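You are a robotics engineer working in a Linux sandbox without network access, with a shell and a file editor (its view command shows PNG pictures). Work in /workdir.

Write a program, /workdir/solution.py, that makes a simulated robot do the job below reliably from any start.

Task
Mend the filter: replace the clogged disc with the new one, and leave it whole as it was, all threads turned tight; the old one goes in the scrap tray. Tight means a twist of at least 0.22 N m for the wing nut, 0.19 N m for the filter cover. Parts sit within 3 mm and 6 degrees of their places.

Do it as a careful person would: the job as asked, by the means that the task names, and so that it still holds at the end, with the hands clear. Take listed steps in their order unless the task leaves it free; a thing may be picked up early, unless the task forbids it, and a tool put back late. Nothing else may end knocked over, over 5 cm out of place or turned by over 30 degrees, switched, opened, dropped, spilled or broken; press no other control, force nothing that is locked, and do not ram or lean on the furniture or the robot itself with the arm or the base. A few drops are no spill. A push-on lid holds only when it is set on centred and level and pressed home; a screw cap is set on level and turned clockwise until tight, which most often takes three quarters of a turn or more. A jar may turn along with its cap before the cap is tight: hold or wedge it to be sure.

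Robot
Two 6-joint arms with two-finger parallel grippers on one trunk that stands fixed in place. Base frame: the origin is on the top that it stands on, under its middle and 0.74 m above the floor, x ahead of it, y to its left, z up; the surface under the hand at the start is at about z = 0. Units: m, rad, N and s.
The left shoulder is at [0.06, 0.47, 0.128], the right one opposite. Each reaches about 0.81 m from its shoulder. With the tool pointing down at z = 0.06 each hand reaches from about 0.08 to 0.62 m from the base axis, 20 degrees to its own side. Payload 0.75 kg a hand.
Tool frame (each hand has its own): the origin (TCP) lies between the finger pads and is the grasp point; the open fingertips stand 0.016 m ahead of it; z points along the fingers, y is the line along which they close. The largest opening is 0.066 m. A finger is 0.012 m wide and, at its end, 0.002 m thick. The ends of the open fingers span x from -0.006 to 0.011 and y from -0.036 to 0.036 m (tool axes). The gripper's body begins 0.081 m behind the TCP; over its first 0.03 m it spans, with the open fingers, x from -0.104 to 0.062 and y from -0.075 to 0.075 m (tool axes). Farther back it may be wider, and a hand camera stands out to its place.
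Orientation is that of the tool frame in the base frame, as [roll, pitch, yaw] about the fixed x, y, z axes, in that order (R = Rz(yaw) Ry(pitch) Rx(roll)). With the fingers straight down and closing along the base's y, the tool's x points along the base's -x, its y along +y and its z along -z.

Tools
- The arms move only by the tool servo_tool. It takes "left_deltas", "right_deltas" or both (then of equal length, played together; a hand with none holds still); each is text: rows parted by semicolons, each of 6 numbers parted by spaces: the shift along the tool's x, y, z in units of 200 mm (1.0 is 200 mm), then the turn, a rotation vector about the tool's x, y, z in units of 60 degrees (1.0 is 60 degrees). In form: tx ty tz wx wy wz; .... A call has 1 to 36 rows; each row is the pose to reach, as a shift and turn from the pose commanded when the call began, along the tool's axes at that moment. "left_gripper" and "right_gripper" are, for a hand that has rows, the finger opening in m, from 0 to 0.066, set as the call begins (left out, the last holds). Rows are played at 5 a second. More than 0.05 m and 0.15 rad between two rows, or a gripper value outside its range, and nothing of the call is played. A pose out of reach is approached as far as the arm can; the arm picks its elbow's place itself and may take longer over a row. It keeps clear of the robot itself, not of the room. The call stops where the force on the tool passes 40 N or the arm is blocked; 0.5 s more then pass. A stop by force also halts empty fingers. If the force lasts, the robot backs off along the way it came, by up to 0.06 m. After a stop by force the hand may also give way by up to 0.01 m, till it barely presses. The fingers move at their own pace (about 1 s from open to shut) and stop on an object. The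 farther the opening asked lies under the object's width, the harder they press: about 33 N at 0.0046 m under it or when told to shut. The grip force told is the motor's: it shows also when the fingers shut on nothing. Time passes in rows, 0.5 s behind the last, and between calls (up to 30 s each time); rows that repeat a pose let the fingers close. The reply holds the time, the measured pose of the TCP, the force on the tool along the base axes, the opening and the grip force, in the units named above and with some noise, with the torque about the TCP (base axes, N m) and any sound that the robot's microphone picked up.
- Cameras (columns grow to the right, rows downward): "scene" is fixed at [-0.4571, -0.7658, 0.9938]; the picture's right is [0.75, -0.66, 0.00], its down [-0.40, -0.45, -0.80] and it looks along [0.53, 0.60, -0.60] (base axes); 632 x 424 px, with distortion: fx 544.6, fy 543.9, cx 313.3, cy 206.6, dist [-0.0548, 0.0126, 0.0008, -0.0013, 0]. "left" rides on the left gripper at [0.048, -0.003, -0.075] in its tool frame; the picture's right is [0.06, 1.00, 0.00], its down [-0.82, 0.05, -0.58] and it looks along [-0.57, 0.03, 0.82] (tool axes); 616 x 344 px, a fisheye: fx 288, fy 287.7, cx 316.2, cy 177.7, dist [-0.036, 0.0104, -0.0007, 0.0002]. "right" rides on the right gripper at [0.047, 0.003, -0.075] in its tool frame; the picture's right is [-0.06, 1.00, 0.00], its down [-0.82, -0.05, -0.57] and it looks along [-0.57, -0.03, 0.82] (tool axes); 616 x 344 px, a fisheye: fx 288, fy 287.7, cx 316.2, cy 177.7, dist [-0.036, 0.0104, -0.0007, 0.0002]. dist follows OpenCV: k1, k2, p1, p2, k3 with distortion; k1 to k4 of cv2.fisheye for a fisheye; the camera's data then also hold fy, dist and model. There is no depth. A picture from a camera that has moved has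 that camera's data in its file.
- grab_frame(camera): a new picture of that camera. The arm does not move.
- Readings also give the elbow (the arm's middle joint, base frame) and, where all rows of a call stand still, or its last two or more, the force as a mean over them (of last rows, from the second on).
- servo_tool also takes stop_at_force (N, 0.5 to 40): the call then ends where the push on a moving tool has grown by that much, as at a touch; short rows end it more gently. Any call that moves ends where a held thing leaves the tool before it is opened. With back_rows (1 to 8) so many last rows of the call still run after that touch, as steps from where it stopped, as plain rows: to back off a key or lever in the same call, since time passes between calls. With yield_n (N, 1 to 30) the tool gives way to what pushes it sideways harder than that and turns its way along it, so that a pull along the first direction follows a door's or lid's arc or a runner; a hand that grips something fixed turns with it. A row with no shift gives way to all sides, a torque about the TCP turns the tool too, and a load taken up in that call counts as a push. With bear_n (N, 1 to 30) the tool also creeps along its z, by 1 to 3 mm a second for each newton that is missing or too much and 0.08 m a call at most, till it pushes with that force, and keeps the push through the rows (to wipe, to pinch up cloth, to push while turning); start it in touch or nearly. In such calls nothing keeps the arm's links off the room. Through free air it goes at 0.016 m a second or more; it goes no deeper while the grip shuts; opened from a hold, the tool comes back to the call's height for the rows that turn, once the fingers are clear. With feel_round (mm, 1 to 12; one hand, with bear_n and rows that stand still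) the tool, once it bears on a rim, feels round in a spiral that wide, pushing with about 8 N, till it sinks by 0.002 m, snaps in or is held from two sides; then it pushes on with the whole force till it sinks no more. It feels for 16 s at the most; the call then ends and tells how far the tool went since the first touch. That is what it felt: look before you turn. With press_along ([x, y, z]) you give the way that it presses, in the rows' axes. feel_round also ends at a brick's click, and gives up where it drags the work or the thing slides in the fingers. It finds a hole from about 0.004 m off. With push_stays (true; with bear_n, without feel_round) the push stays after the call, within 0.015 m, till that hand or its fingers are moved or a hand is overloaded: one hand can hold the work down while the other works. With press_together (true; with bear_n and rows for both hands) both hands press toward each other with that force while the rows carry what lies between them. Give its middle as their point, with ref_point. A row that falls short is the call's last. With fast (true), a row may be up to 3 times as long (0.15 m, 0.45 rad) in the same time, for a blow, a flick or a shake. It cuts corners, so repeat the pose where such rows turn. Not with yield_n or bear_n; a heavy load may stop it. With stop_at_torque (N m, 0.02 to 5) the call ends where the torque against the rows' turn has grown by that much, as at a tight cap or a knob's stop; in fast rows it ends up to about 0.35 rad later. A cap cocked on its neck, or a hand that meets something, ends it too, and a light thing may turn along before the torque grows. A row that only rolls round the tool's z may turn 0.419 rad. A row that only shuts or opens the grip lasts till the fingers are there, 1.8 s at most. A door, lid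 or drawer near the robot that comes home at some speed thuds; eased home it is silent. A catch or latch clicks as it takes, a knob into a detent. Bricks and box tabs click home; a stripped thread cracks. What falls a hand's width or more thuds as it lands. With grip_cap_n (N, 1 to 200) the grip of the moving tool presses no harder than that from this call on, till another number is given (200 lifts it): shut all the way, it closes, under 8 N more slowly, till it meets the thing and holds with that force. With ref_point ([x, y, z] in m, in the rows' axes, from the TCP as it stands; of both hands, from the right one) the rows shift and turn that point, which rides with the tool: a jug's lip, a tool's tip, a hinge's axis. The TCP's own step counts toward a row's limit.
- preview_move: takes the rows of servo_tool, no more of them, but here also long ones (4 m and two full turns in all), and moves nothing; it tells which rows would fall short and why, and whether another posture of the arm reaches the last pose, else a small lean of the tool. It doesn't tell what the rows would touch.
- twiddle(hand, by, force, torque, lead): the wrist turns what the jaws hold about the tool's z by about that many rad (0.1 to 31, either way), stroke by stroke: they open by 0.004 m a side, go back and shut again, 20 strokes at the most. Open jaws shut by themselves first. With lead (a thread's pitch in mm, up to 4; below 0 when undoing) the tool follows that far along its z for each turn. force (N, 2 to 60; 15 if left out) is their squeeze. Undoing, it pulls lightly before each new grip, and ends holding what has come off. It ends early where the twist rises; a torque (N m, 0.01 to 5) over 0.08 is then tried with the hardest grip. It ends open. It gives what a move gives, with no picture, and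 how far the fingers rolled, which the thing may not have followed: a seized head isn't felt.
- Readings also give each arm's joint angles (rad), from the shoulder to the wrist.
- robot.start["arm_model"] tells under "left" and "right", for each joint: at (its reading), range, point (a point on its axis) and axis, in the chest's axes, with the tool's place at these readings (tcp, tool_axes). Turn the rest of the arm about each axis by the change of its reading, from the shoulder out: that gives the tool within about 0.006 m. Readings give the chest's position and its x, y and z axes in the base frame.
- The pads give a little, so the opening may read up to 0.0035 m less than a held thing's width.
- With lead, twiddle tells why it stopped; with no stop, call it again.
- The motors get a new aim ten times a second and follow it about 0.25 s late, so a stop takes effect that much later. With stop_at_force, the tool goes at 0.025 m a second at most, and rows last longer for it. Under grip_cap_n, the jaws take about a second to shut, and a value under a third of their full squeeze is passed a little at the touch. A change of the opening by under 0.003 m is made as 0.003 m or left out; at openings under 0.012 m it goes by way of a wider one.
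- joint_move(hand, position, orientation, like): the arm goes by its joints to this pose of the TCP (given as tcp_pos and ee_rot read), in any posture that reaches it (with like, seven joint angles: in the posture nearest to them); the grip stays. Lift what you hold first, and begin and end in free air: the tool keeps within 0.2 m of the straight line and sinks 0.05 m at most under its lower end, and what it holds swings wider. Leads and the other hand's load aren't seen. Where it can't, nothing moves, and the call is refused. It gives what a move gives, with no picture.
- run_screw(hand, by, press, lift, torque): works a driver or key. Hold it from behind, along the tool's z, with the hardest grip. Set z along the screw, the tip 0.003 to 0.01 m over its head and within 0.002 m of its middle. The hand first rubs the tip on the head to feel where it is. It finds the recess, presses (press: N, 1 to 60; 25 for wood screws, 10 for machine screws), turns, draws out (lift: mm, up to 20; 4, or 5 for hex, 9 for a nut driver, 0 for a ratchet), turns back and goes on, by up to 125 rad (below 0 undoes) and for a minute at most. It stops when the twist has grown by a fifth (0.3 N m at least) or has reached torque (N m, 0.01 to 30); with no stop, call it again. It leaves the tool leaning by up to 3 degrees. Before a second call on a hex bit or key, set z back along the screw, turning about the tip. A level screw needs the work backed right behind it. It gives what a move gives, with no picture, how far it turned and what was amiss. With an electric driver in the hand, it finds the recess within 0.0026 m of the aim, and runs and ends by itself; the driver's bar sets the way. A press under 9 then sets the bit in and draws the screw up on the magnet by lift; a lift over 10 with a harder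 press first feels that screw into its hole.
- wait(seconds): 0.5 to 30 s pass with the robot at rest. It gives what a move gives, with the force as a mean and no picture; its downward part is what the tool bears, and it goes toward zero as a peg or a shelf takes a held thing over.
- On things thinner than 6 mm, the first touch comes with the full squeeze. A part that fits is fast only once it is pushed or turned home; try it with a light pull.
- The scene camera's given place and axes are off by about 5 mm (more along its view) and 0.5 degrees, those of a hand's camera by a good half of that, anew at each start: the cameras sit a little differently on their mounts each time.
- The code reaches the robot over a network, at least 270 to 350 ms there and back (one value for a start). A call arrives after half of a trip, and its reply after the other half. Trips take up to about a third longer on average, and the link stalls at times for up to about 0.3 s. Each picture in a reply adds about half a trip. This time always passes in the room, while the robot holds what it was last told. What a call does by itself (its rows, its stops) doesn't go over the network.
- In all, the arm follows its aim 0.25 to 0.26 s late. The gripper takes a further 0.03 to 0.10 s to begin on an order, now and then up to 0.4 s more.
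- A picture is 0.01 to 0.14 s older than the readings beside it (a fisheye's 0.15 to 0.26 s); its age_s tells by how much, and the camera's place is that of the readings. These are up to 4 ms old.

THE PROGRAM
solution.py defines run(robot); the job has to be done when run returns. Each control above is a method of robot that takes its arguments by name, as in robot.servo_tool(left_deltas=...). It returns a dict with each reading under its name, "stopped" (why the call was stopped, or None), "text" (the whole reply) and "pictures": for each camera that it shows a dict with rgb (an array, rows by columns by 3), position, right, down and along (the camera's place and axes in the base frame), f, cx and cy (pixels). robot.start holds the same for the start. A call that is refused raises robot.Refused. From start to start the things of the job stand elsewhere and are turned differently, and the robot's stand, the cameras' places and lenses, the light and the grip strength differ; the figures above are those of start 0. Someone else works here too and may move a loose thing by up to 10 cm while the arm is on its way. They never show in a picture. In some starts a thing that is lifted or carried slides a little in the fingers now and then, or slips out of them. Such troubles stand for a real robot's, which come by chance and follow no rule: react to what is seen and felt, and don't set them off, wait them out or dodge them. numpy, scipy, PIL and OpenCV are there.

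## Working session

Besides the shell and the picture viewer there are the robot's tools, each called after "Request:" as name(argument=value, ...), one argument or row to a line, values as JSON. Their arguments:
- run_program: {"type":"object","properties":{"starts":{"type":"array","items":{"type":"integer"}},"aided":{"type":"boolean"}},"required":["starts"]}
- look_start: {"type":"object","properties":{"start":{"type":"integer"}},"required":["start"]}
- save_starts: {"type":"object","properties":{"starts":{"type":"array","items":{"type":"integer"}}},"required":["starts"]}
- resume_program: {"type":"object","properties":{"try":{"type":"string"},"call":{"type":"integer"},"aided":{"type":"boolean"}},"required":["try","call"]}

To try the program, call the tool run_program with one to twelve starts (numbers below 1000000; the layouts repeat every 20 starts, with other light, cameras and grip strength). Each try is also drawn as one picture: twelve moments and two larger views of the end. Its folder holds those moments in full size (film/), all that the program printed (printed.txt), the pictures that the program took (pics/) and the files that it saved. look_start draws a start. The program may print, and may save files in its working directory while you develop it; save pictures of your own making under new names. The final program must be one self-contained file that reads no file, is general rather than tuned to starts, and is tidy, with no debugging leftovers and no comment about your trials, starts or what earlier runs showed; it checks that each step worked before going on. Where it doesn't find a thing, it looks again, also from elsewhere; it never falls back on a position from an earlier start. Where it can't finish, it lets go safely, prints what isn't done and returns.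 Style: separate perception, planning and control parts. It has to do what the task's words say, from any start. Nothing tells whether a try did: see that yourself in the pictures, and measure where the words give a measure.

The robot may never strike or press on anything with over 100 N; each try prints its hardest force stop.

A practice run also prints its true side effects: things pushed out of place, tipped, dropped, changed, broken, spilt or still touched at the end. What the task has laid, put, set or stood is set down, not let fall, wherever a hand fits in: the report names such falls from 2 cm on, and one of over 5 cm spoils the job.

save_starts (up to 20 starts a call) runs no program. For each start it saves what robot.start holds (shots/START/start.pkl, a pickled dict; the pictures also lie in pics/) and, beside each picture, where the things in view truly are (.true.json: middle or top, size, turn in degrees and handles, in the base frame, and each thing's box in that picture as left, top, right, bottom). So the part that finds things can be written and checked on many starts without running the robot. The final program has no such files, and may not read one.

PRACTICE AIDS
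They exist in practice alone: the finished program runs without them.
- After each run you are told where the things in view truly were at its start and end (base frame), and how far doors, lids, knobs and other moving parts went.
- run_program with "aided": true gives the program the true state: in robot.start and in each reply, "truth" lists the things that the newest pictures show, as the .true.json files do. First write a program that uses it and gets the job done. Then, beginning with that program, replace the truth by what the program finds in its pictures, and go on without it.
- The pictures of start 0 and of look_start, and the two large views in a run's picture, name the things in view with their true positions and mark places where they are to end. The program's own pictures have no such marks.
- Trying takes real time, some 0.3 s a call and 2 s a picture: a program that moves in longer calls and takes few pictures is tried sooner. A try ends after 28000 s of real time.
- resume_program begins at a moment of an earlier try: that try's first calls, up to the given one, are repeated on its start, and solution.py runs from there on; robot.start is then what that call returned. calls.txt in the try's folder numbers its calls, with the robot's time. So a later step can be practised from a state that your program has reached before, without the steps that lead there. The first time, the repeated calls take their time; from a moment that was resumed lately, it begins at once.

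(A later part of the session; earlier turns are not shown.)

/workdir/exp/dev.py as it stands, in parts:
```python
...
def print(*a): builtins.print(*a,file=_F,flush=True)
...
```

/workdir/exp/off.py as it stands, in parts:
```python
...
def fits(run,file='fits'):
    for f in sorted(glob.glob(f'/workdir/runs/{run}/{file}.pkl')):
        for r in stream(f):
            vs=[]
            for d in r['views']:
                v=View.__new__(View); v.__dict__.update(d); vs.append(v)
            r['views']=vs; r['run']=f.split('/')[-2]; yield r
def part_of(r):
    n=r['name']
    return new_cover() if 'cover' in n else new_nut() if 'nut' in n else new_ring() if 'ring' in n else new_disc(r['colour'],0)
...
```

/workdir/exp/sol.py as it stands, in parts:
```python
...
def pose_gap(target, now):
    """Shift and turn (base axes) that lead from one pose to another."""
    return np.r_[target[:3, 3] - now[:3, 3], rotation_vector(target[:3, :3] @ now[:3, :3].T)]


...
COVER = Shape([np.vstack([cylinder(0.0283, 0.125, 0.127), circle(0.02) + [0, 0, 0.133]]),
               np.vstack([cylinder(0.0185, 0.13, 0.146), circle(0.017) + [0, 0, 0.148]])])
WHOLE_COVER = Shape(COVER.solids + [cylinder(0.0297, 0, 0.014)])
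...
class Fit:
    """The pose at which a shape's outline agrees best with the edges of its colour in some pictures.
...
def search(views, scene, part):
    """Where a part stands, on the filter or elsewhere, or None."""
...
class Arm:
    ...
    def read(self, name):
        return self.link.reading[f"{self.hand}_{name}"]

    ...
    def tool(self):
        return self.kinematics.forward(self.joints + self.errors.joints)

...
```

```bash
cd /workdir; cat runs/019_start16/trace.txt | sed 's/left_tcp.*chest axes[^/]*//' | cut -c1-420
```

```text
  #424 joint l n=1  t=852.7 p=[182.   49.1 202.6] F=[0.5, 0.3, -2.3] Mz=0.01 w=0.041 q6=1.587
  #425 servo l n=5  t=854.6 p=[182.   48.7 203. ] F=[-2.9, 10.8, -4.9] Mz=-0.01 w=0.041 q6=1.593
  #427 pic left
held wing nut [ 0.5  0.4  0.4  0.  -1.4  0.1] [np.float64(1.0), np.float64(1.0), np.float64(0.96)]
      truth wing nut [188.  50. 189.] yaw -73.0 tilt 0 fit-truth [ 2.   4.6 -1. ]
  #428 servo l n=2  t=857.8 p=[180.7  48.7 195.2] F=[0.2, -2.9, 5.3] Mz=0.03 w=0.041 q6=1.587
  #429 servo l n=2  t=859.1 p=[184.4  49.4 193.4] F=[-1.2, 2.3, 1.4] Mz=0.01 w=0.041 q6=1.576
  #430 servo l n=2  t=860.3 p=[185.   48.4 193.7] F=[4.2, -8.8, 1.6] Mz=-0.04 w=0.041 q6=1.576
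  #431 servo l n=2  t=861.6 p=[184.9  48.3 193.7] F=[2.4, -4.7, -0.9] Mz=-0.04 w=0.041 q6=1.576
  #432 servo l n=2  t=862.9 p=[183.3  47.9 193.9] F=[2.5, -5.8, -1.2] Mz=-0.02 w=0.041 q6=1.58
  #433 servo l n=2  t=864.1 p=[185.7  47.8 187.2] F=[4.6, -13.7, 3.4] Mz=-0.02 w=0.041 q6=1.571
lower [191.4  54.2 161. ] [ 1.8 -0.4  1. ]
  #435 pic left
TRUTH [('wing nut', [0.191, 0.05, 0.172], -73.0, 2)]
  #436 servo l n=2 {'bear_n': 8, 'feel_round': 5} t=884.8 p=[184.2  48.8 177. ] F=[-4.2, 12.2, 5.2] Mz=-0.02 w=0.041 q6=1.567 the left tool went since the first touch: [-0.0002, 0.0001, -0.0031]
FEEL None | t: 884.8 / 
foot [191.9  53.5 151.7] axis [191.4  54.2]
  #438 pic left
TRUTH [('wing nut', [0.19, 0.05, 0.165], -73.0, 0)]
foot [191.9  53.5 151.6]
  #439 servo l n=1  t=887.7 p=[184.2  48.7 176.9] F=[-5.0, 14.4, 4.7] Mz=-0.05 w=0.041 q6=1.566
foot [191.8  53.6 151.6]
  #440 servo l n=3  t=889.2 p=[186.6  49.5 187.6] F=[-2.2, 4.5, -5.7] Mz=-0.01 w=0.041 q6=1.567
foot [194.1  55.4 162.4]
  #441 joint l n=1  t=890.3 p=[186.7  49.4 187.9] F=[1.2, -2.2, 0.0] Mz=-0.03 w=0.041 q6=1.567
  #442 servo l n=5  t=892.2 p=[185.6  47.2 204. ] F=[-3.6, 10.5, -4.6] Mz=-0.03 w=0.041 q6=1.574
  #444 pic left
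held wing nut [-0.   0.4 -2.1  0.  -0.6 -0.3] [np.float64(1.0), np.float64(1.0), np.float64(0.96)]
      truth wing nut [191.  49. 192.] yaw -73.0 tilt 1 fit-truth [ 2.   4.6 -1.2]
  #445 servo l n=2  t=895.4 p=[187.4  47.4 192.4] F=[0.2, -3.1, 4.7] Mz=0.01 w=0.041 q6=1.574
  #446 servo l n=2  t=896.7 p=[186.7  48.1 191.7] F=[-1.2, 0.1, 1.9] Mz=0.05 w=0.041 q6=1.573
  #447 servo l n=2  t=898.0 p=[185.6  47.7 184.5] F=[1.0, -3.7, 9.0] Mz=-0.02 w=0.041 q6=1.567
lower [193.4  54.2 161. ] [-0.8  0.1  0.4]
  #449 pic left
TRUTH [('wing nut', [0.191, 0.05, 0.171], -73.0, 1)]
  #450 servo l n=2 {'bear_n': 8, 'feel_round': 5} t=917.7 p=[185.2  48.3 175. ] F=[-1.6, 0.5, 19.7] Mz=-0.06 w=0.041 q6=1.511 the left tool went since the first touch: [0.0005, 0.0003, -0.0026]
FEEL None | t: 917.7 / 
foot [191.9  54.2 151.6] axis [191.4  54.2]
  #452 pic left
TRUTH [('wing nut', [0.19, 0.05, 0.165], -76.0, 0)]
foot [192.   54.3 151.6]
  #453 servo l n=1  t=920.6 p=[185.2  48.3 175. ] F=[-3.4, 1.0, 21.2] Mz=-0.06 w=0.041 q6=1.511
foot [192.   54.3 151.6]
  #454 servo l n=3  t=922.0 p=[185.4  48.  175.7] F=[-5.7, 4.6, -21.3] Mz=0.05 w=0.041 q6=1.513
foot [192.   55.  152.5]
  #455 joint l n=1  t=923.1 p=[185.4  47.8 175.7] F=[0.2, -3.7, -3.4] Mz=-0.03 w=0.041 q6=1.515
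  #456 servo l n=6  t=925.2 p=[184.8  48.1 196.9] F=[2.2, -3.6, -2.1] Mz=-0.06 w=0.041 q6=1.569
  #458 pic left
held wing nut [ 0.5 -0.7 10.9  0.1 -3.5 -0.3] [np.float64(0.33), np.float64(0.19), np.float64(0.98)]
      truth wing nut [190.  50. 171.] yaw -74.0 tilt 1 fit-truth [0.6 3.7 1.8]
  #459 servo l n=2  t=928.5 p=[188.6  45.  207.4] F=[-1.2, 0.9, -6.6] Mz=0.03 w=0.041 q6=1.545
  #460 servo l n=2  t=929.7 p=[187.1  45.  206.4] F=[1.2, -2.4, 2.8] Mz=0.06 w=0.041 q6=1.536
  #461 servo l n=2  t=930.9 p=[187.4  46.2 204.9] F=[-0.1, -2.6, 3.1] Mz=0.03 w=0.041 q6=1.536
  #462 servo l n=2  t=932.2 p=[186.9  46.8 199.7] F=[6.0, -11.7, 4.6] Mz=-0.05 w=0.041 q6=1.543
lower [191.4  52.2 161. ] [-0.1 -0.4  4.2]
  #464 pic left
TRUTH [('wing nut', [0.191, 0.048, 0.173], -73.0, 4)]
  #465 servo l n=2 {'bear_n': 8, 'feel_round': 5} t=945.6 p=[186.   48.8 189.1] F=[0.2, -1.6, 1.1] Mz=-0.03 w=0.041 q6=1.518 the left tool went since the first touch: [-0.0005, 0.0018, -0.0107] stopped in row 2 (left hand): it sank and bears again, or is held from two sides; the commanded pose is now the measured one
FEEL stopped in row 2 (left hand): it sank and bears again, or is held from two sides; the commanded pose is now the measured one | t: 945.6 / / stopped in row 2 (left hand): it sank and bears again, or is held from two sides; the commanded pose is now the measured one
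foot [190.3  52.8 154.5] axis [191.4  54.2]
  #467 pic left
TRUTH [('wing nut', [0.19, 0.05, 0.165], -73.0, 0)]
foot [190.3  52.8 154.5]
  #468 servo l n=1  t=948.5 p=[186.   48.8 189.1] F=[0.2, -1.6, -0.5] Mz=-0.02 w=0.041 q6=1.518
foot [190.3  52.8 154.5]
  #469 servo l n=3  t=950.0 p=[189.2  51.7 208. ] F=[-2.3, 2.9, -6.2] Mz=0.06 w=0.041 q6=1.52
foot [193.3  56.5 173.4]
  #470 joint l n=1  t=951.0 p=[189.2  51.5 208.3] F=[1.2, -1.3, -0.1] Mz=-0.01 w=0.041 q6=1.52
  #471 servo l n=5  t=952.9 p=[183.6  51.8 211.5] F=[-3.3, 10.6, -5.2] Mz=0.02 w=0.041 q6=1.539
  #473 pic left
held wing nut [-1.8  0.7 -0.  -0.  -2.2  0.1] [np.float64(1.0), np.float64(0.99), np.float64(0.96)]
      truth wing nut [187.  54. 187.] yaw -73.0 tilt 1 fit-truth [ 2.1  4.1 -0.3]
  #474 servo l n=2  t=956.2 p=[185.7  48.  202.8] F=[0.9, -3.5, 5.1] Mz=-0.03 w=0.041 q6=1.524
  #475 servo l n=2  t=957.5 p=[184.7  49.8 203.6] F=[3.4, -9.3, 0.5] Mz=0.11 w=0.041 q6=1.522
  #476 servo l n=2  t=958.7 p=[184.5  49.1 204.8] F=[0.2, -2.1, -3.0] Mz=-0.04 w=0.041 q6=1.52
  #477 servo l n=2  t=960.0 p=[185.7  49.9 197.4] F=[3.0, -7.1, 15.8] Mz=-0.01 w=0.041 q6=1.518
lower [189.4  55.2 161. ] [0.8 0.9 1.4]
  #479 pic left
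TRUTH [('wing nut', [0.189, 0.051, 0.173], -73.0, 2)]
  #480 servo l n=2 {'bear_n': 8, 'feel_round': 5} t=966.4 p=[186.9  48.3 189.6] F=[-0.3, -0.4, 0.6] Mz=0.03 w=0.041 q6=1.51 the left tool went since the first touch: [0.0009, -0.0012, -0.0081] stopped in row 2 (left hand): it sank and bears again, or is held from two sides; the commanded pose is now the measured one
FEEL stopped in row 2 (left hand): it sank and bears again, or is held from two sides; the commanded pose is now the measured one | t: 966.4 / / stopped in row 2 (left hand): it sank and bears again, or is held from two sides; the commanded pose is now the measured one
foot [191.4  54.3 154.5] axis [191.4  54.2]
  #482 pic left
TRUTH [('wing nut', [0.19, 0.05, 0.165], -73.0, 0)]
foot [191.3  54.3 154.5]
  #483 servo l n=1  t=969.4 p=[186.9  48.3 189.6] F=[-0.1, 1.0, -1.0] Mz=0.01 w=0.041 q6=1.51
foot [191.3  54.3 154.5]
  #484 servo l n=3  t=970.8 p=[190.8  50.9 211.3] F=[-2.3, 4.7, -5.5] Mz=0.01 w=0.041 q6=1.511
foot [195.   57.5 176.3]
  #485 joint l n=1  t=971.9 p=[190.5  51.3 211.5] F=[-2.7, 7.0, -6.0] Mz=0.06 w=0.041 q6=1.513
  #486 servo l n=5  t=973.8 p=[186.6  50.9 216.6] F=[5.5, -12.0, 4.3] Mz=-0.04 w=0.041 q6=1.529
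  #488 pic left
held wing nut [-0.3 -0.2 -0.2  0.  -1.6 -0.2] [np.float64(0.98), np.float64(0.99), np.float64(0.98)]
      truth wing nut [190.  52. 191.] yaw -73.0 tilt 0 fit-truth [1.3 4.9 0.7]
  #489 servo l n=2  t=977.1 p=[188.1  51.1 203.1] F=[0.4, -2.6, 4.2] Mz=-0.03 w=0.041 q6=1.51
  #490 servo l n=2  t=978.4 p=[188.1  51.  197.7] F=[3.6, -6.5, 17.0] Mz=-0.06 w=0.041 q6=1.501
lower [192.4  57.2 161. ] [-0.8 -0.2  1.6]
  #492 pic left
TRUTH [('wing nut', [0.191, 0.052, 0.173], -72.0, 2)]
  #493 servo l n=2 {'bear_n': 8, 'feel_round': 5} t=985.7 p=[187.4  48.4 190.1] F=[-0.5, -0.1, -0.5] Mz=0.05 w=0.041 q6=1.506 the left tool went since the first touch: [-0.0009, -0.0022, -0.0078] stopped in row 2 (left hand): it sank and bears again, or is held from two sides; the commanded pose is now the measured one
FEEL stopped in row 2 (left hand): it sank and bears again, or is held from two sides; the commanded pose is now the measured one | t: 985.7 / / stopped in row 2 (left hand): it sank and bears again, or is held from two sides; the commanded pose is now the measured one
foot [191.1  54.2 154.9] axis [191.4  54.2]
  #495 pic left
TRUTH [('wing nut', [0.19, 0.05, 0.165], -72.0, 0)]
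foot [191.1  54.2 154.9]
  #496 servo l n=1  t=988.6 p=[187.3  48.4 190.1] F=[-1.2, 0.5, -0.8] Mz=0.03 w=0.041 q6=1.506
foot [191.   54.2 154.9]
  #497 servo l n=3  t=990.1 p=[191.5  52.2 208.8] F=[-1.9, 3.3, -5.9] Mz=0.04 w=0.041 q6=1.506
foot [194.9  58.5 173.8]
  #498 joint l n=1  t=991.1 p=[191.8  51.3 210.1] F=[0.4, -0.1, -0.4] Mz=-0.01 w=0.041 q6=1.508
```

```bash
cd /workdir/runs; python3 - <<'EOF'
import glob,re
rows=[];low={}
for f in sorted(glob.glob('01[567]_start*/trace.txt')):
    L=open(f).read().split('\n'); step=None
    for i,l in enumerate(L):
        if l.startswith('STEP'): step=' '.join(l.split(' call')[0].split()[1:])
        if l.startswith('pull'):
            m=re.search(r'F=\[([^\]]*)\]',L[i-1]); F=eval('['+m.group(1)+']')
            rows.append((step,round(float(l.split()[1]),1),F[2],f.split('/')[0]))
        if l.startswith('lower') and step.startswith('put_on') and 'nut' not in step:
            v=[float(x) for x in re.findall(r'-?\d+\.\d*',l)]
            if v[2]>10: low.setdefault(step,[]).append((v[5],v[2],f.split('/')[0]))
for k in sorted({r[0] for r in rows}): print(k,sorted((r[1],r[2]) for r in rows if r[0]==k))
for k,v in low.items(): print(k,len(v),sorted(v)[-6:])
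EOF
```

```text
put_on_nut wing nut [(-0.1, -16.1), (0.0, -11.7), (0.1, -15.8), (0.1, -12.5), (0.1, -12.4), (0.2, -14.7), (0.3, -15.6), (0.5, -27.6), (3.2, -20.9), (3.4, -26.0), (3.5, -4.0), (3.6, -23.7), (3.6, -23.1), (3.9, -25.5), (4.9, -25.4), (5.5, -23.0)]
take_off_cover filter cover [(-0.1, -14.7), (0.0, -15.5), (0.1, -16.0), (4.5, -7.9), (4.9, -6.3), (5.1, -8.8), (5.5, -9.3), (5.8, -10.1), (5.9, -8.5), (5.9, -6.3), (6.1, -5.8), (6.2, -8.2), (6.3, -3.4), (6.6, -7.4), (6.7, -6.8), (6.8, -7.3), (7.0, -7.5), (7.0, -6.8), (7.1, -7.2), (7.5, -9.1), (7.6, -7.5), (7.6, -6.7), (7.7, -9.5), (7.7, -5.8), (7.8, -8.2), (7.8, -7.0), (8.1, -6.7), (8.2, -7.1), (8.3, -7.3), (8.4, -6.7), (8.6, -7.5), (9.1, -7.5), (9.9, -7.3), (10.3, -7.3), (10.5, -6.3), (12.3, -10.1)]
take_off_nut wing nut [(0.3, -28.5), (4.3, -26.2), (6.0, -5.8), (6.0, -5.2), (6.2, -5.4), (6.3, -5.9), (6.5, -5.1), (6.7, -6.7), (7.1, -7.3), (7.1, -7.0), (7.1, -4.2), (7.2, -4.6), (7.4, -6.1), (7.4, -5.1), (7.5, -4.0), (7.7, -4.9), (7.8, -5.6), (7.9, -3.5), (8.2, -5.9), (8.5, -6.8), (8.5, -6.1), (8.5, -5.6), (8.7, -6.5), (8.7, -5.5), (8.7, -4.6), (9.1, -6.3), (9.5, -7.5), (9.8, -1.7), (10.0, -5.8), (10.6, -6.0)]
put_on new disc 121 [(3.6, 64.5, '016_start9'), (3.8, 98.3, '016_start12'), (3.9, 149.1, '017_start33'), (4.1, 64.5, '016_start12'), (4.3, 132.2, '016_start9'), (6.0, 132.2, '017_start33')]
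put_on yellow disc 201 [(3.4, 121.4, '016_start10'), (3.4, 136.8, '015_start3'), (3.4, 136.8, '016_start1'), (3.6, 136.2, '017_start33'), (3.8, 78.5, '017_start16'), (5.8, 121.4, '016_start10')]
put_on blue disc 164 [(4.5, 136.6, '016_start3'), (4.8, 135.7, '017_start21'), (5.8, 121.9, '016_start5'), (6.1, 135.7, '016_start11'), (6.2, 120.5, '017_start21'), (7.1, 121.9, '016_start12')]
put_on pressure ring 40 [(2.6, 134.5, '016_start9'), (2.7, 134.5, '016_start10'), (3.0, 134.5, '016_start3'), (3.0, 134.5, '017_start16'), (3.0, 134.5, '017_start17'), (3.1, 134.5, '016_start8')]
put_on_cover filter cover 133 [(8.2, 57.5, '017_start33'), (8.2, 57.5, '017_start33'), (9.6, 57.5, '016_start12'), (9.8, 57.5, '016_start12'), (9.9, 57.5, '016_start12'), (12.9, 135.0, '017_start33')]
```

```bash
cd /workdir/runs; for r in 017_start33 016_start12; do awk '/STEP put_on_cover/{f=1} f' $r/trace.txt | grep -v "^  #\|truth" | cut -c1-150 | head -24; echo; done; for r in 01[67]_start*; do echo -n "$r "; awk '/STEP put_on_cover/{f=1} f' $r/trace.txt | grep "^lower" | tail -1; done;  grep -B22 -A2 "TROUBLE the blue" 017_start33/trace.txt | cut -c1-170
```

```text
STEP put_on_cover filter cover call 585 real 1634 MB 285
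plan filter cover 0.22 left [22.9  0.   0. ]
fit filter cover [257.4 344.3   0. ] [-0.1 -0.1  0. ] 62 1.0
seized filter cover 0.0374 [-0.6  0.6 -1.2  0.4 -0.3  0.7]
held filter cover [ 1.  -0.5 -0.6  0.1  0.1 -1. ] [np.float64(0.84), np.float64(0.85), np.float64(0.85)]
lower [239.5  46.9 150.5] [ 0.3 -2.3 -0.1]
lower [239.5  46.9 135. ] [ 1.5 -4.5 12.9]
lower [241.5  46.9 135. ] [1.6 0.  0.2]
lower [241.5  46.9 119.5] [ 1.8 -0.3 -0.1]
lower [241.5  46.9 104. ] [ 1.6 -0.5 -0.3]
lower [241.5  46.9  88.5] [1.4 0.  0.3]
lower [241.5  46.9  73. ] [ 1.  -0.2 -0.9]
lower [241.5  46.9  57.5] [ 2.  -2.4  8.2]
lower [237.5  46.9  57.5] [ 2.  -6.1  8. ]
lower [239.5  48.9  57.5] [ 3.1 -3.5  8.2]
lower [239.5  44.9  57.5] [-0.1  3.1  0.8]
fit filter cover [239.5  46.9  59. ] [ 0.1 -0.1 -0. ] 28 1.0
seized filter cover 0.0372 [-0.8 -1.2 -0.7 -0.  -0.3  0.2]
stroke -298 [239.7  46.8  56.5] 0.04 0.0372
seized filter cover 0.0374 [-0.5 -1.1 -0.9  0.4 -0.1  0.1]
stroke -298 [239.7  46.8  54. ] 0.07 0.0374
seized filter cover 0.0374 [-0.5 -0.5  1.9 -0.2 -0.4  0.2]
stroke -298 [239.7  46.8  51.6] 0.12 0.0374
seized filter cover 0.0378 [-0.4 -0.9  3.  -0.5 -0.2 -0.5]

STEP put_on_cover filter cover call 517 real 1530 MB 292
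fit filter cover [251.5 344.6   0. ] [-0.1 -0.2  0.1] -126 1.0
seized filter cover 0.038 [-0.5 -0.4 -0.2  0.3 -0.1 -0.1]
held filter cover [-0.8  0.7 -1.8  0.  -0.7 -0. ] [np.float64(0.79), np.float64(0.79), np.float64(0.79)]
lower [237.   50.7 150.5] [-0.7  1.5  0.4]
lower [237.   50.7 135. ] [-0.7  2.  -0.9]
lower [237.   50.7 119.5] [ 1.4  1.9 -1.2]
lower [237.   50.7 104. ] [-0.6  1.  -1.4]
lower [237.   50.7  88.5] [-0.6  1.  -2.3]
lower [237.   50.7  73. ] [-1.6  1.4 -4. ]
lower [237.   50.7  57.5] [ 0.7 -6.3  9.8]
lower [239.   50.7  57.5] [ 2.6 -5.3  9.9]
lower [235.   50.7  57.5] [ 1.9 -5.5  9.6]
lower [237.   52.7  57.5] [ 0.4 -0.6  1.9]
fit filter cover [237.   50.7  59. ] [ 0.6 -0.4  0.1] -160 0.98
seized filter cover 0.0377 [-0.9 -0.3 -4.7  0.2  0.   0. ]
stroke -298 [237.6  50.2  56.5] 0.03 0.0377
seized filter cover 0.0379 [-0.7 -0.3 -0.8 -0.1  0.1  0. ]
stroke -298 [237.6  50.2  54. ] 0.05 0.0379
seized filter cover 0.0382 [-0.8 -0.1 -0.8  0.2  0.2 -0.1]
stroke -297 [237.6  50.2  51.6] 0.1 0.038
seized filter cover 0.0382 [-0.7  0.7  0.   0.3  0.2  0. ]
stroke -170 [237.6  50.2  50.1] -0.25 0.0382
tighten 0.3 -1.3

016_start1 016_start10 lower [237.3  48.9  57.5] [ 1.9 -1.3  2.7]
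016_start11 lower [244.9  48.2  57.5] [ 1.1 -0.5  2.7]
016_start12 lower [237.   52.7  57.5] [ 0.4 -0.6  1.9]
016_start2 lower [243.4  54.   57.5] [1.9 0.3 3.2]
016_start3 lower [288.2  -0.4  57.5] [1.  0.  2.7]
016_start5 lower [242.7  -0.5  57.5] [1.1 0.4 3. ]
016_start7 016_start8 lower [197.7   2.6  57.5] [1.9 0.  2.3]
016_start9 lower [241.1  54.2  57.5] [1.3 1.1 2.9]
017_start14 lower [236.1  50.8  57.5] [-0.6  0.5  2.3]
017_start16 017_start17 lower [240.9  53.   57.5] [ 0.6 -0.   1. ]
017_start18 lower [190.3  -1.4  57.5] [0.  0.1 2.7]
017_start19 lower [287.7  51.8  57.5] [-1.5  0.4  2. ]
017_start21 lower [241.8  48.7  57.5] [ 1.1 -1.8  3.6]
017_start24 lower [138.7  51.3  57.5] [0.5 0.6 3.3]
017_start27 lower [191.3  51.1  57.5] [-0.2  0.7  1.8]
017_start33 lower [239.5  44.9  57.5] [-0.1  3.1  0.8]
017_start35 lower [240.5  50.3  57.5] [-0.1  0.9  2.3]
  #428 servo l n=2  t=876.1 p=[243.4  56.  191.7] F=[-1.3, 1.5, 0.5] Mz=-0.02 w=0.0445 q6=0.084
  #429 servo l n=2  t=877.3 p=[239.5  55.4 191.1] F=[4.3, -8.7, 0.9] Mz=0.01 w=0.0445 q6=0.087
  #430 servo l n=2  t=878.6 p=[241.4  57.1 191. ] F=[-0.3, 1.4, -5.9] Mz=-0.04 w=0.0445 q6=0.106
  #431 servo l n=2  t=880.0 p=[242.7  57.2 192. ] F=[0.0, -1.1, -3.8] Mz=0.02 w=0.0445 q6=0.101
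  #432 servo l n=2  t=881.2 p=[241.8  56.6 192.4] F=[0.0, 0.1, -6.0] Mz=0.04 w=0.0445 q6=0.093
  #433 servo l n=4  t=883.0 p=[242.1  57.  172.7] F=[-0.3, 1.3, 0.2] Mz=0.0 w=0.0445 q6=0.094
lower [239.5  47.1 151.1] [0.7 1.1 1.2]
  #434 servo l n=3  t=884.5 p=[242.1  56.6 160.1] F=[1.2, -2.3, 4.3] Mz=0.01 w=0.0445 q6=0.094
lower [239.5  47.1 136.2] [0.7 0.8 3.6]
  #435 servo l n=3  t=886.0 p=[241.7  56.2 144.5] F=[-0.2, -0.9, 3.8] Mz=-0.01 w=0.0445 q6=0.082
lower [239.5  47.1 121.4] [0.7 0.2 2.8]
  #436 servo l n=3  t=887.5 p=[241.7  56.  130.2] F=[0.5, -1.1, 4.3] Mz=0.07 w=0.0445 q6=0.08
lower [239.5  47.1 106.5] [0.7 0.1 3.4]
  #437 servo l n=1 {'left_gripper': 0.066} t=889.0 p=[242.5  56.4 129.8] F=[0.0, -0.6, 3.8] Mz=-0.01 w=0.0655 q6=0.089
  #438 servo l n=3  t=890.6 p=[242.4  58.5 173.4] F=[0.3, 1.5, -6.2] Mz=0.02 w=0.0655 q6=0.089
  #440 pic left
fit yellow disc [239.5  47.1 108. ] [ 0.9 -0.1  0. ] -1 0.96
STEP put_on blue disc call 440 real 1234 MB 285
plan blue disc 0.43 left [20.1 50.   0. ]
  #441 servo l n=22  t=899.3 p=[316.6 215.4  68.4] F=[0.0, -2.0, 4.8] Mz=0.08 w=0.0655 q6=1.388
  #443 pic left
fit blue disc [315.1 209.3   0. ] [0. 0. 0.] 72 0.0
TROUBLE the blue disc is not where it should be
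  #444 servo l n=1 {'left_gripper': 0.066} t=902.4 p=[316.6 215.5  68.4] F=[0.6, -2.3, 3.8] Mz=0.12 w=0.0655 q6=1.388
  #445 servo l n=3  t=904.0 p=[315.1 217.  108.6] F=[0.1, 0.9, -6.9] Mz=-0.08 w=0.0655 q6=1.323
```

```bash
cd /workdir/exp; cat > v8.py <<'EOF'
from off import *
import collections
res=collections.defaultdict(list)
for r in fits('017_start*'):
    if r['kind']!='held': continue
    v=r['views'][0]; p=part_of(r); shape=WHOLE_COVER if p.shape is COVER else p.shape
    g=np.linalg.inv(v.tool)@r['guess']; out=[]
    for sl,reach in ((0.0006,0.003),(0.003,0.003)):
        f=Fit([v],shape,p.colour,r['guess'],[0.003,0.0005,sl,0.005,0.08,0.02],v.tool[:3,:3],reach)
        out.append(np.r_[pose_gap(np.linalg.inv(v.tool)@f.pose,g)[[0,1,2,4]]*[1000,1000,1000,57.3],f.quality])
    res[(r['name'],v.hand)].append(out)
for k,x in res.items():
    x=np.array(x); print(k,len(x)); 
    for i in (0,1): print('   ',['tight','loose'][i],'med',np.median(x[:,i],0),'sd',x[:,i].std(0),'minq',x[:,i,4].min().round(2))
EOF
python3 v8.py
```

```text
('filter cover', 'left') 19
    tight med [-0.56  0.02 -0.14 -0.18  0.8 ] sd [2.17 0.35 0.79 0.85 0.07] minq 0.66
    loose med [-0.67  0.01 -0.41 -0.51  0.81] sd [2.13 0.35 1.43 0.8  0.07] minq 0.66
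('wing nut', 'left') 23
    tight med [ 0.06  0.57  0.18 -2.93  0.96] sd [0.74 0.18 0.11 1.3  0.08] minq 0.63
    loose med [-0.78  0.62  2.24 -1.11  0.96] sd [0.74 0.2  1.28 0.94 0.08] minq 0.6
('pressure ring', 'left') 20
    tight med [-0.64  0.62  0.33 -0.57  0.93] sd [1.13 0.17 0.3  1.13 0.05] minq 0.8
    loose med [-0.84  0.65  0.68 -1.03  0.94] sd [1.13 0.17 1.07 1.03 0.06] minq 0.81
('blue disc', 'left') 40
    tight med [-0.64  0.58  0.54 -1.06  0.99] sd [0.87 0.19 0.49 1.23 0.01] minq 0.96
    loose med [-0.96  0.64  0.95 -1.16  0.99] sd [0.8  0.17 1.25 1.1  0.01] minq 0.94
('yellow disc', 'left') 39
    tight med [-0.5   0.57 -0.53 -1.04  1.  ] sd [0.78 0.19 0.47 0.59 0.  ] minq 0.98
    loose med [-0.16  0.58 -1.03 -0.81  1.  ] sd [0.78 0.19 1.25 0.55 0.  ] minq 0.98
('clogged disc', 'right') 10
    tight med [-0.32  0.48 -0.09 -0.81  0.97] sd [0.8  0.19 0.63 1.38 0.02] minq 0.94
    loose med [-0.15  0.56 -0.34 -0.8   0.97] sd [0.51 0.14 1.61 1.04 0.01] minq 0.96
('new disc', 'left') 9
    tight med [-0.55  0.59 -0.03 -0.94  1.  ] sd [0.56 0.2  0.56 0.58 0.01] minq 0.98
    loose med [-0.63  0.57 -0.08 -1.01  1.  ] sd [0.48 0.2  1.57 0.34 0.01] minq 0.97
('yellow disc', 'right') 1
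    tight med [-2.24  0.18 -0.42 -1.71  1.  ] sd [0. 0. 0. 0. 0.] minq 1.0
    loose med [-1.93  0.23 -0.97 -1.4   1.  ] sd [0. 0. 0. 0. 0.] minq 1.0
('new disc', 'right') 1
    tight med [-0.59  0.39  0.52 -1.33  1.  ] sd [0. 0. 0. 0. 0.] minq 1.0
    loose med [-0.79  0.39  1.   -1.51  1.  ] sd [0. 0. 0. 0. 0.] minq 1.0
```

```bash
cd /workdir/runs; for f in 01[4-7]_start*/trace.txt; do awk -v f=$f '/^STEP/{s=$2" "$3" "$4} /^seized/{z=p} /^  #.* p=/{match($0,/p=\[[^]]*\]/); p=substr($0,RSTART,RLENGTH)} /left the tool/{print f, s, z, p, substr($0,index($0,"stopped"),22)}' $f; done; echo; grep -h "^held" 01[5-7]_start*/trace.txt | python3 -c "
import sys,re
for l in sys.stdin:
    v=[float(x) for x in re.findall(r'-?\d+\.\d*',l)]
    if max(abs(v[0]),abs(v[2]))>3.8 or abs(v[4])>4.5: print(l.strip().replace('np.float64',''))"
```

```text
015_start10/trace.txt take_off_cover filter cover p=[236.5  47.  209.6] p=[238.3  48.8 265.6] stopped in row 5 (left
015_start2/trace.txt take_off yellow disc p=[239.9  58.  101.1] p=[238.4  56.1 165.1] stopped in row 5 (left
016_start9/trace.txt put_on_cover filter cover p=[244.2 338.3 153.7] p=[244.4 337.3 186. ] stopped in row 4 (left
017_start17/trace.txt take_off_cover filter cover p=[237.2  55.5 212.9] p=[236.7  56.6 269.4] stopped in row 4 (left
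017_start24/trace.txt take_off_nut wing nut p=[133.1  44.3 181. ] p=[132.3  46.1 205.1] stopped in row 3 (left
017_start24/trace.txt put_on_nut wing nut p=[116.2 220.6  24.6] p=[125.5  44.3 202. ] stopped in row 3 (left
017_start33/trace.txt take_off_cover filter cover p=[241.9  55.9 209.2] p=[243.4  56.3 266.8] stopped in row 4 (left

held filter cover [-5.3  0.8  1.2 -0.  -2.4  0.1] [(0.82), (0.82), (0.82)]
held filter cover [-4.2  0.3 -1.6  0.  -1.4 -0.2] [(0.75), (0.75), (0.76)]
held wing nut [-1.   0.4  4.8 -0.  -2.5  0.2] [(0.97), (0.97), (0.97)]
held yellow disc [ 1.6  0.7 -6.2  0.1  0.2 -0.3] [(1.0), (0.99), (0.99)]
held wing nut [-1.6  0.7  4.1 -0.  -2.  -0.1] [(0.92), (0.91), (0.92)]
held blue disc [15.4 -0.3 -9.8 -0.1  0.3  0.9] [(0.22), (0.53), (0.94)]
held filter cover [-5.8  0.4  0.   0.  -2.6 -0.1] [(0.74), (0.74), (0.74)]
held filter cover [-4.8 -0.1  0.7  0.1 -1.5 -0.6] [(0.79), (0.8), (0.8)]
held wing nut [-0.9  0.8  3.9  0.  -2.7 -0.1] [(1.0), (0.98), (0.98)]
held filter cover [-7.6  0.1  6.6  0.1 -3.7 -0.5] [(0.76), (0.76), (0.76)]
held filter cover [-4.8  0.6 -2.3  0.  -2.1 -0.1] [(0.75), (0.75), (0.75)]
held filter cover [-4.9  0.2 -0.2  0.1 -1.9 -0.4] [(0.76), (0.75), (0.74)]
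held yellow disc [ 0.4  0.3 -3.9  0.1 -1.1 -0.5] [(1.0), (0.99), (0.55)]
held filter cover [-4.6  0.2  1.9  0.  -1.4 -0.3] [(0.66), (0.71), (0.71)]
held filter cover [-4.1  0.4  0.4  0.  -1.8 -0.3] [(0.74), (0.74), (0.56)]
held wing nut [-1.   0.7  4.4 -0.  -3.   0.1] [(0.88), (0.86), (0.86)]
held pressure ring [-2.7  0.7  4.   0.  -2.2 -0.1] [(0.97), (0.93), (0.9)]
held wing nut [ -1.3   0.2   1.7  -0.  -18.6  -0.1] [(0.6), (0.98), (0.98)]
held filter cover [-4.2  0.1 -0.4  0.1 -1.8 -0.5] [(0.69), (0.57), (0.58)]
held wing nut [-0.4  0.8  4.   0.  -1.1  0.6] [(0.96), (0.95), (0.95)]
held filter cover [-7.   0.3 -0.   0.  -2.6 -0.2] [(0.8), (0.8), (0.8)]
held wing nut [-1.4  0.8  4.4  0.2 -2.6 -0.7] [(0.88), (0.93), (0.96)]
```

```bash
cd /workdir/runs; for s in 14 19 33 24 27; do echo == $s; grep -B1 -A32 "TROUBLE the .* disc is not where" 017_start$s/trace.txt | grep -v "^  #" | cut -c1-140 | head -14; done
```

```text
== 14
fit new disc [307.8 -69.1   0.1] [0. 0. 0.] 0 0.0
TROUBLE the new disc is not where it should be
fit new disc [235.6  50.8  66. ] [0. 0. 0.] 90 0.0
fit new disc [379. -91.   0.] [0.6 1.8 0.1] 0 0.92
plan new disc 1.17 left [28.6  0.   0. ]
fit new disc [379.6 -89.2   0.1] [-0.3  0.9  0.4] 0 0.99
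seized new disc 0.0435 [0.3 0.2 0.  0.1 0.1 0. ]
held new disc [-0.7  0.5 -0.   0.  -0.9 -0.3] [np.float64(1.0), np.float64(1.0), np.float64(1.0)]
lower [236.   50.5 149.1] [ 1.  -0.9  1.7]
lower [236.   50.5 132.2] [ 0.7 -0.1  0.9]
== 19
fit new disc [ 140.  -136.4   -0. ] [0. 0. 0.] 0 0.0
TROUBLE the new disc is not where it should be
fit new disc [287.5  51.3  66. ] [0. 0. 0.] 90 0.0
fit new disc [  75. -115.    0.] [ 1.   0.6 -0. ] 0 0.92
plan new disc 1.12 left [ 28.6 -50.    0. ]
fit new disc [  76.  -114.4   -0. ] [ 0.5 -0.5  0.5] 0 0.99
seized new disc 0.0446 [ 0.5  0.1 -0.6  0.5 -0.  -0.5]
held new disc [-0.4  0.8 -0.6  0.  -0.8 -0.2] [np.float64(0.99), np.float64(0.98), np.float64(0.98)]
lower [287.7  51.2 149.1] [ 1.3 -1.3 -0.3]
== 33
fit blue disc [315.1 209.3   0. ] [0. 0. 0.] 72 0.0
TROUBLE the blue disc is not where it should be
fit blue disc [238.5  46.9 122. ] [0. 0. 0.] 90 0.0
fit blue disc [341. 269.   0.] [-0.3  0.7 -0.2] 0 0.9
plan blue disc 0.58 left [ 28.6 100.    0. ]
fit blue disc [340.7 269.7  -0.2] [-0.3  1.2 -0.3] 0 0.98
seized blue disc 0.0447 [-0.9 -0.3  0.2 -0.2 -0.1  0.4]
held blue disc [-1.2  0.8  1.8 -0.  -1.1  0.1] [np.float64(1.0), np.float64(1.0), np.float64(0.99)]
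lower [239.5  47.1 150.8] [-1.3  0.6 -0.5]
lower [239.5  47.1 135.7] [ 0.9 -0.8  3.6]
lower [239.5  47.1 120.5] [ 1.3 -1.4  2.1]
== 24
fit new disc [229.8 -68.   -0. ] [0. 0. 0.] 0 0.0
TROUBLE the new disc is not where it should be
fit new disc [138.2  50.9  66. ] [0. 0. 0.] 90 0.0
fit new disc [227.  23.   0.] [1.4 0.1 0.2] 0 0.94
plan new disc 1.96 left [ 20.1 -75.    0. ]
fit new disc [228.4  23.1   0.2] [-0.5 -0.   0.3] 0 0.99
seized new disc 0.0449 [-1.8  0.2  0.4  0.3  0.2  0.1]
held new disc [-0.4  0.8 -0.1 -0.  -1.5  0.2] [np.float64(1.0), np.float64(1.0), np.float64(0.5)]
lower [138.7  51.2 149.1] [-0.   0.7  0.7]
== 27
fit new disc [ 67.6 111.1  -1. ] [0. 0. 0.] 0 0.0
TROUBLE the new disc is not where it should be
fit new disc [190.1  51.3  66. ] [0. 0. 0.] 90 0.0
fit new disc [15. 81.  0.] [-2.5  1.7 -0.1] 0 0.9
plan new disc 1.39 left [28.6  0.   0. ]
fit new disc [12.5 82.7 -0.1] [0.3 0.3 0.3] 0 1.0
seized new disc 0.0436 [ 0.4  0.3 -1.4  0.1  0.2 -0. ]
held new disc [-0.9  0.7  0.1  0.  -1.1 -0.3] [np.float64(1.0), np.float64(1.0), np.float64(1.0)]
lower [191.   50.8 149.1] [ 1.  -0.7  0.5]
lower [191.   50.8 132.2] [ 0.9 -0.4  0.3]
lower [191.   50.8 115.2] [ 0.7 -0.5 -0. ]
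lower [191.   50.8  98.3] [ 0.8 -0.7  0.3]
lower [191.   50.8  81.4] [ 0.9 -0.4  0.5]
lower [191.   50.8  64.5] [ 0.6 -0.7  1.7]
```

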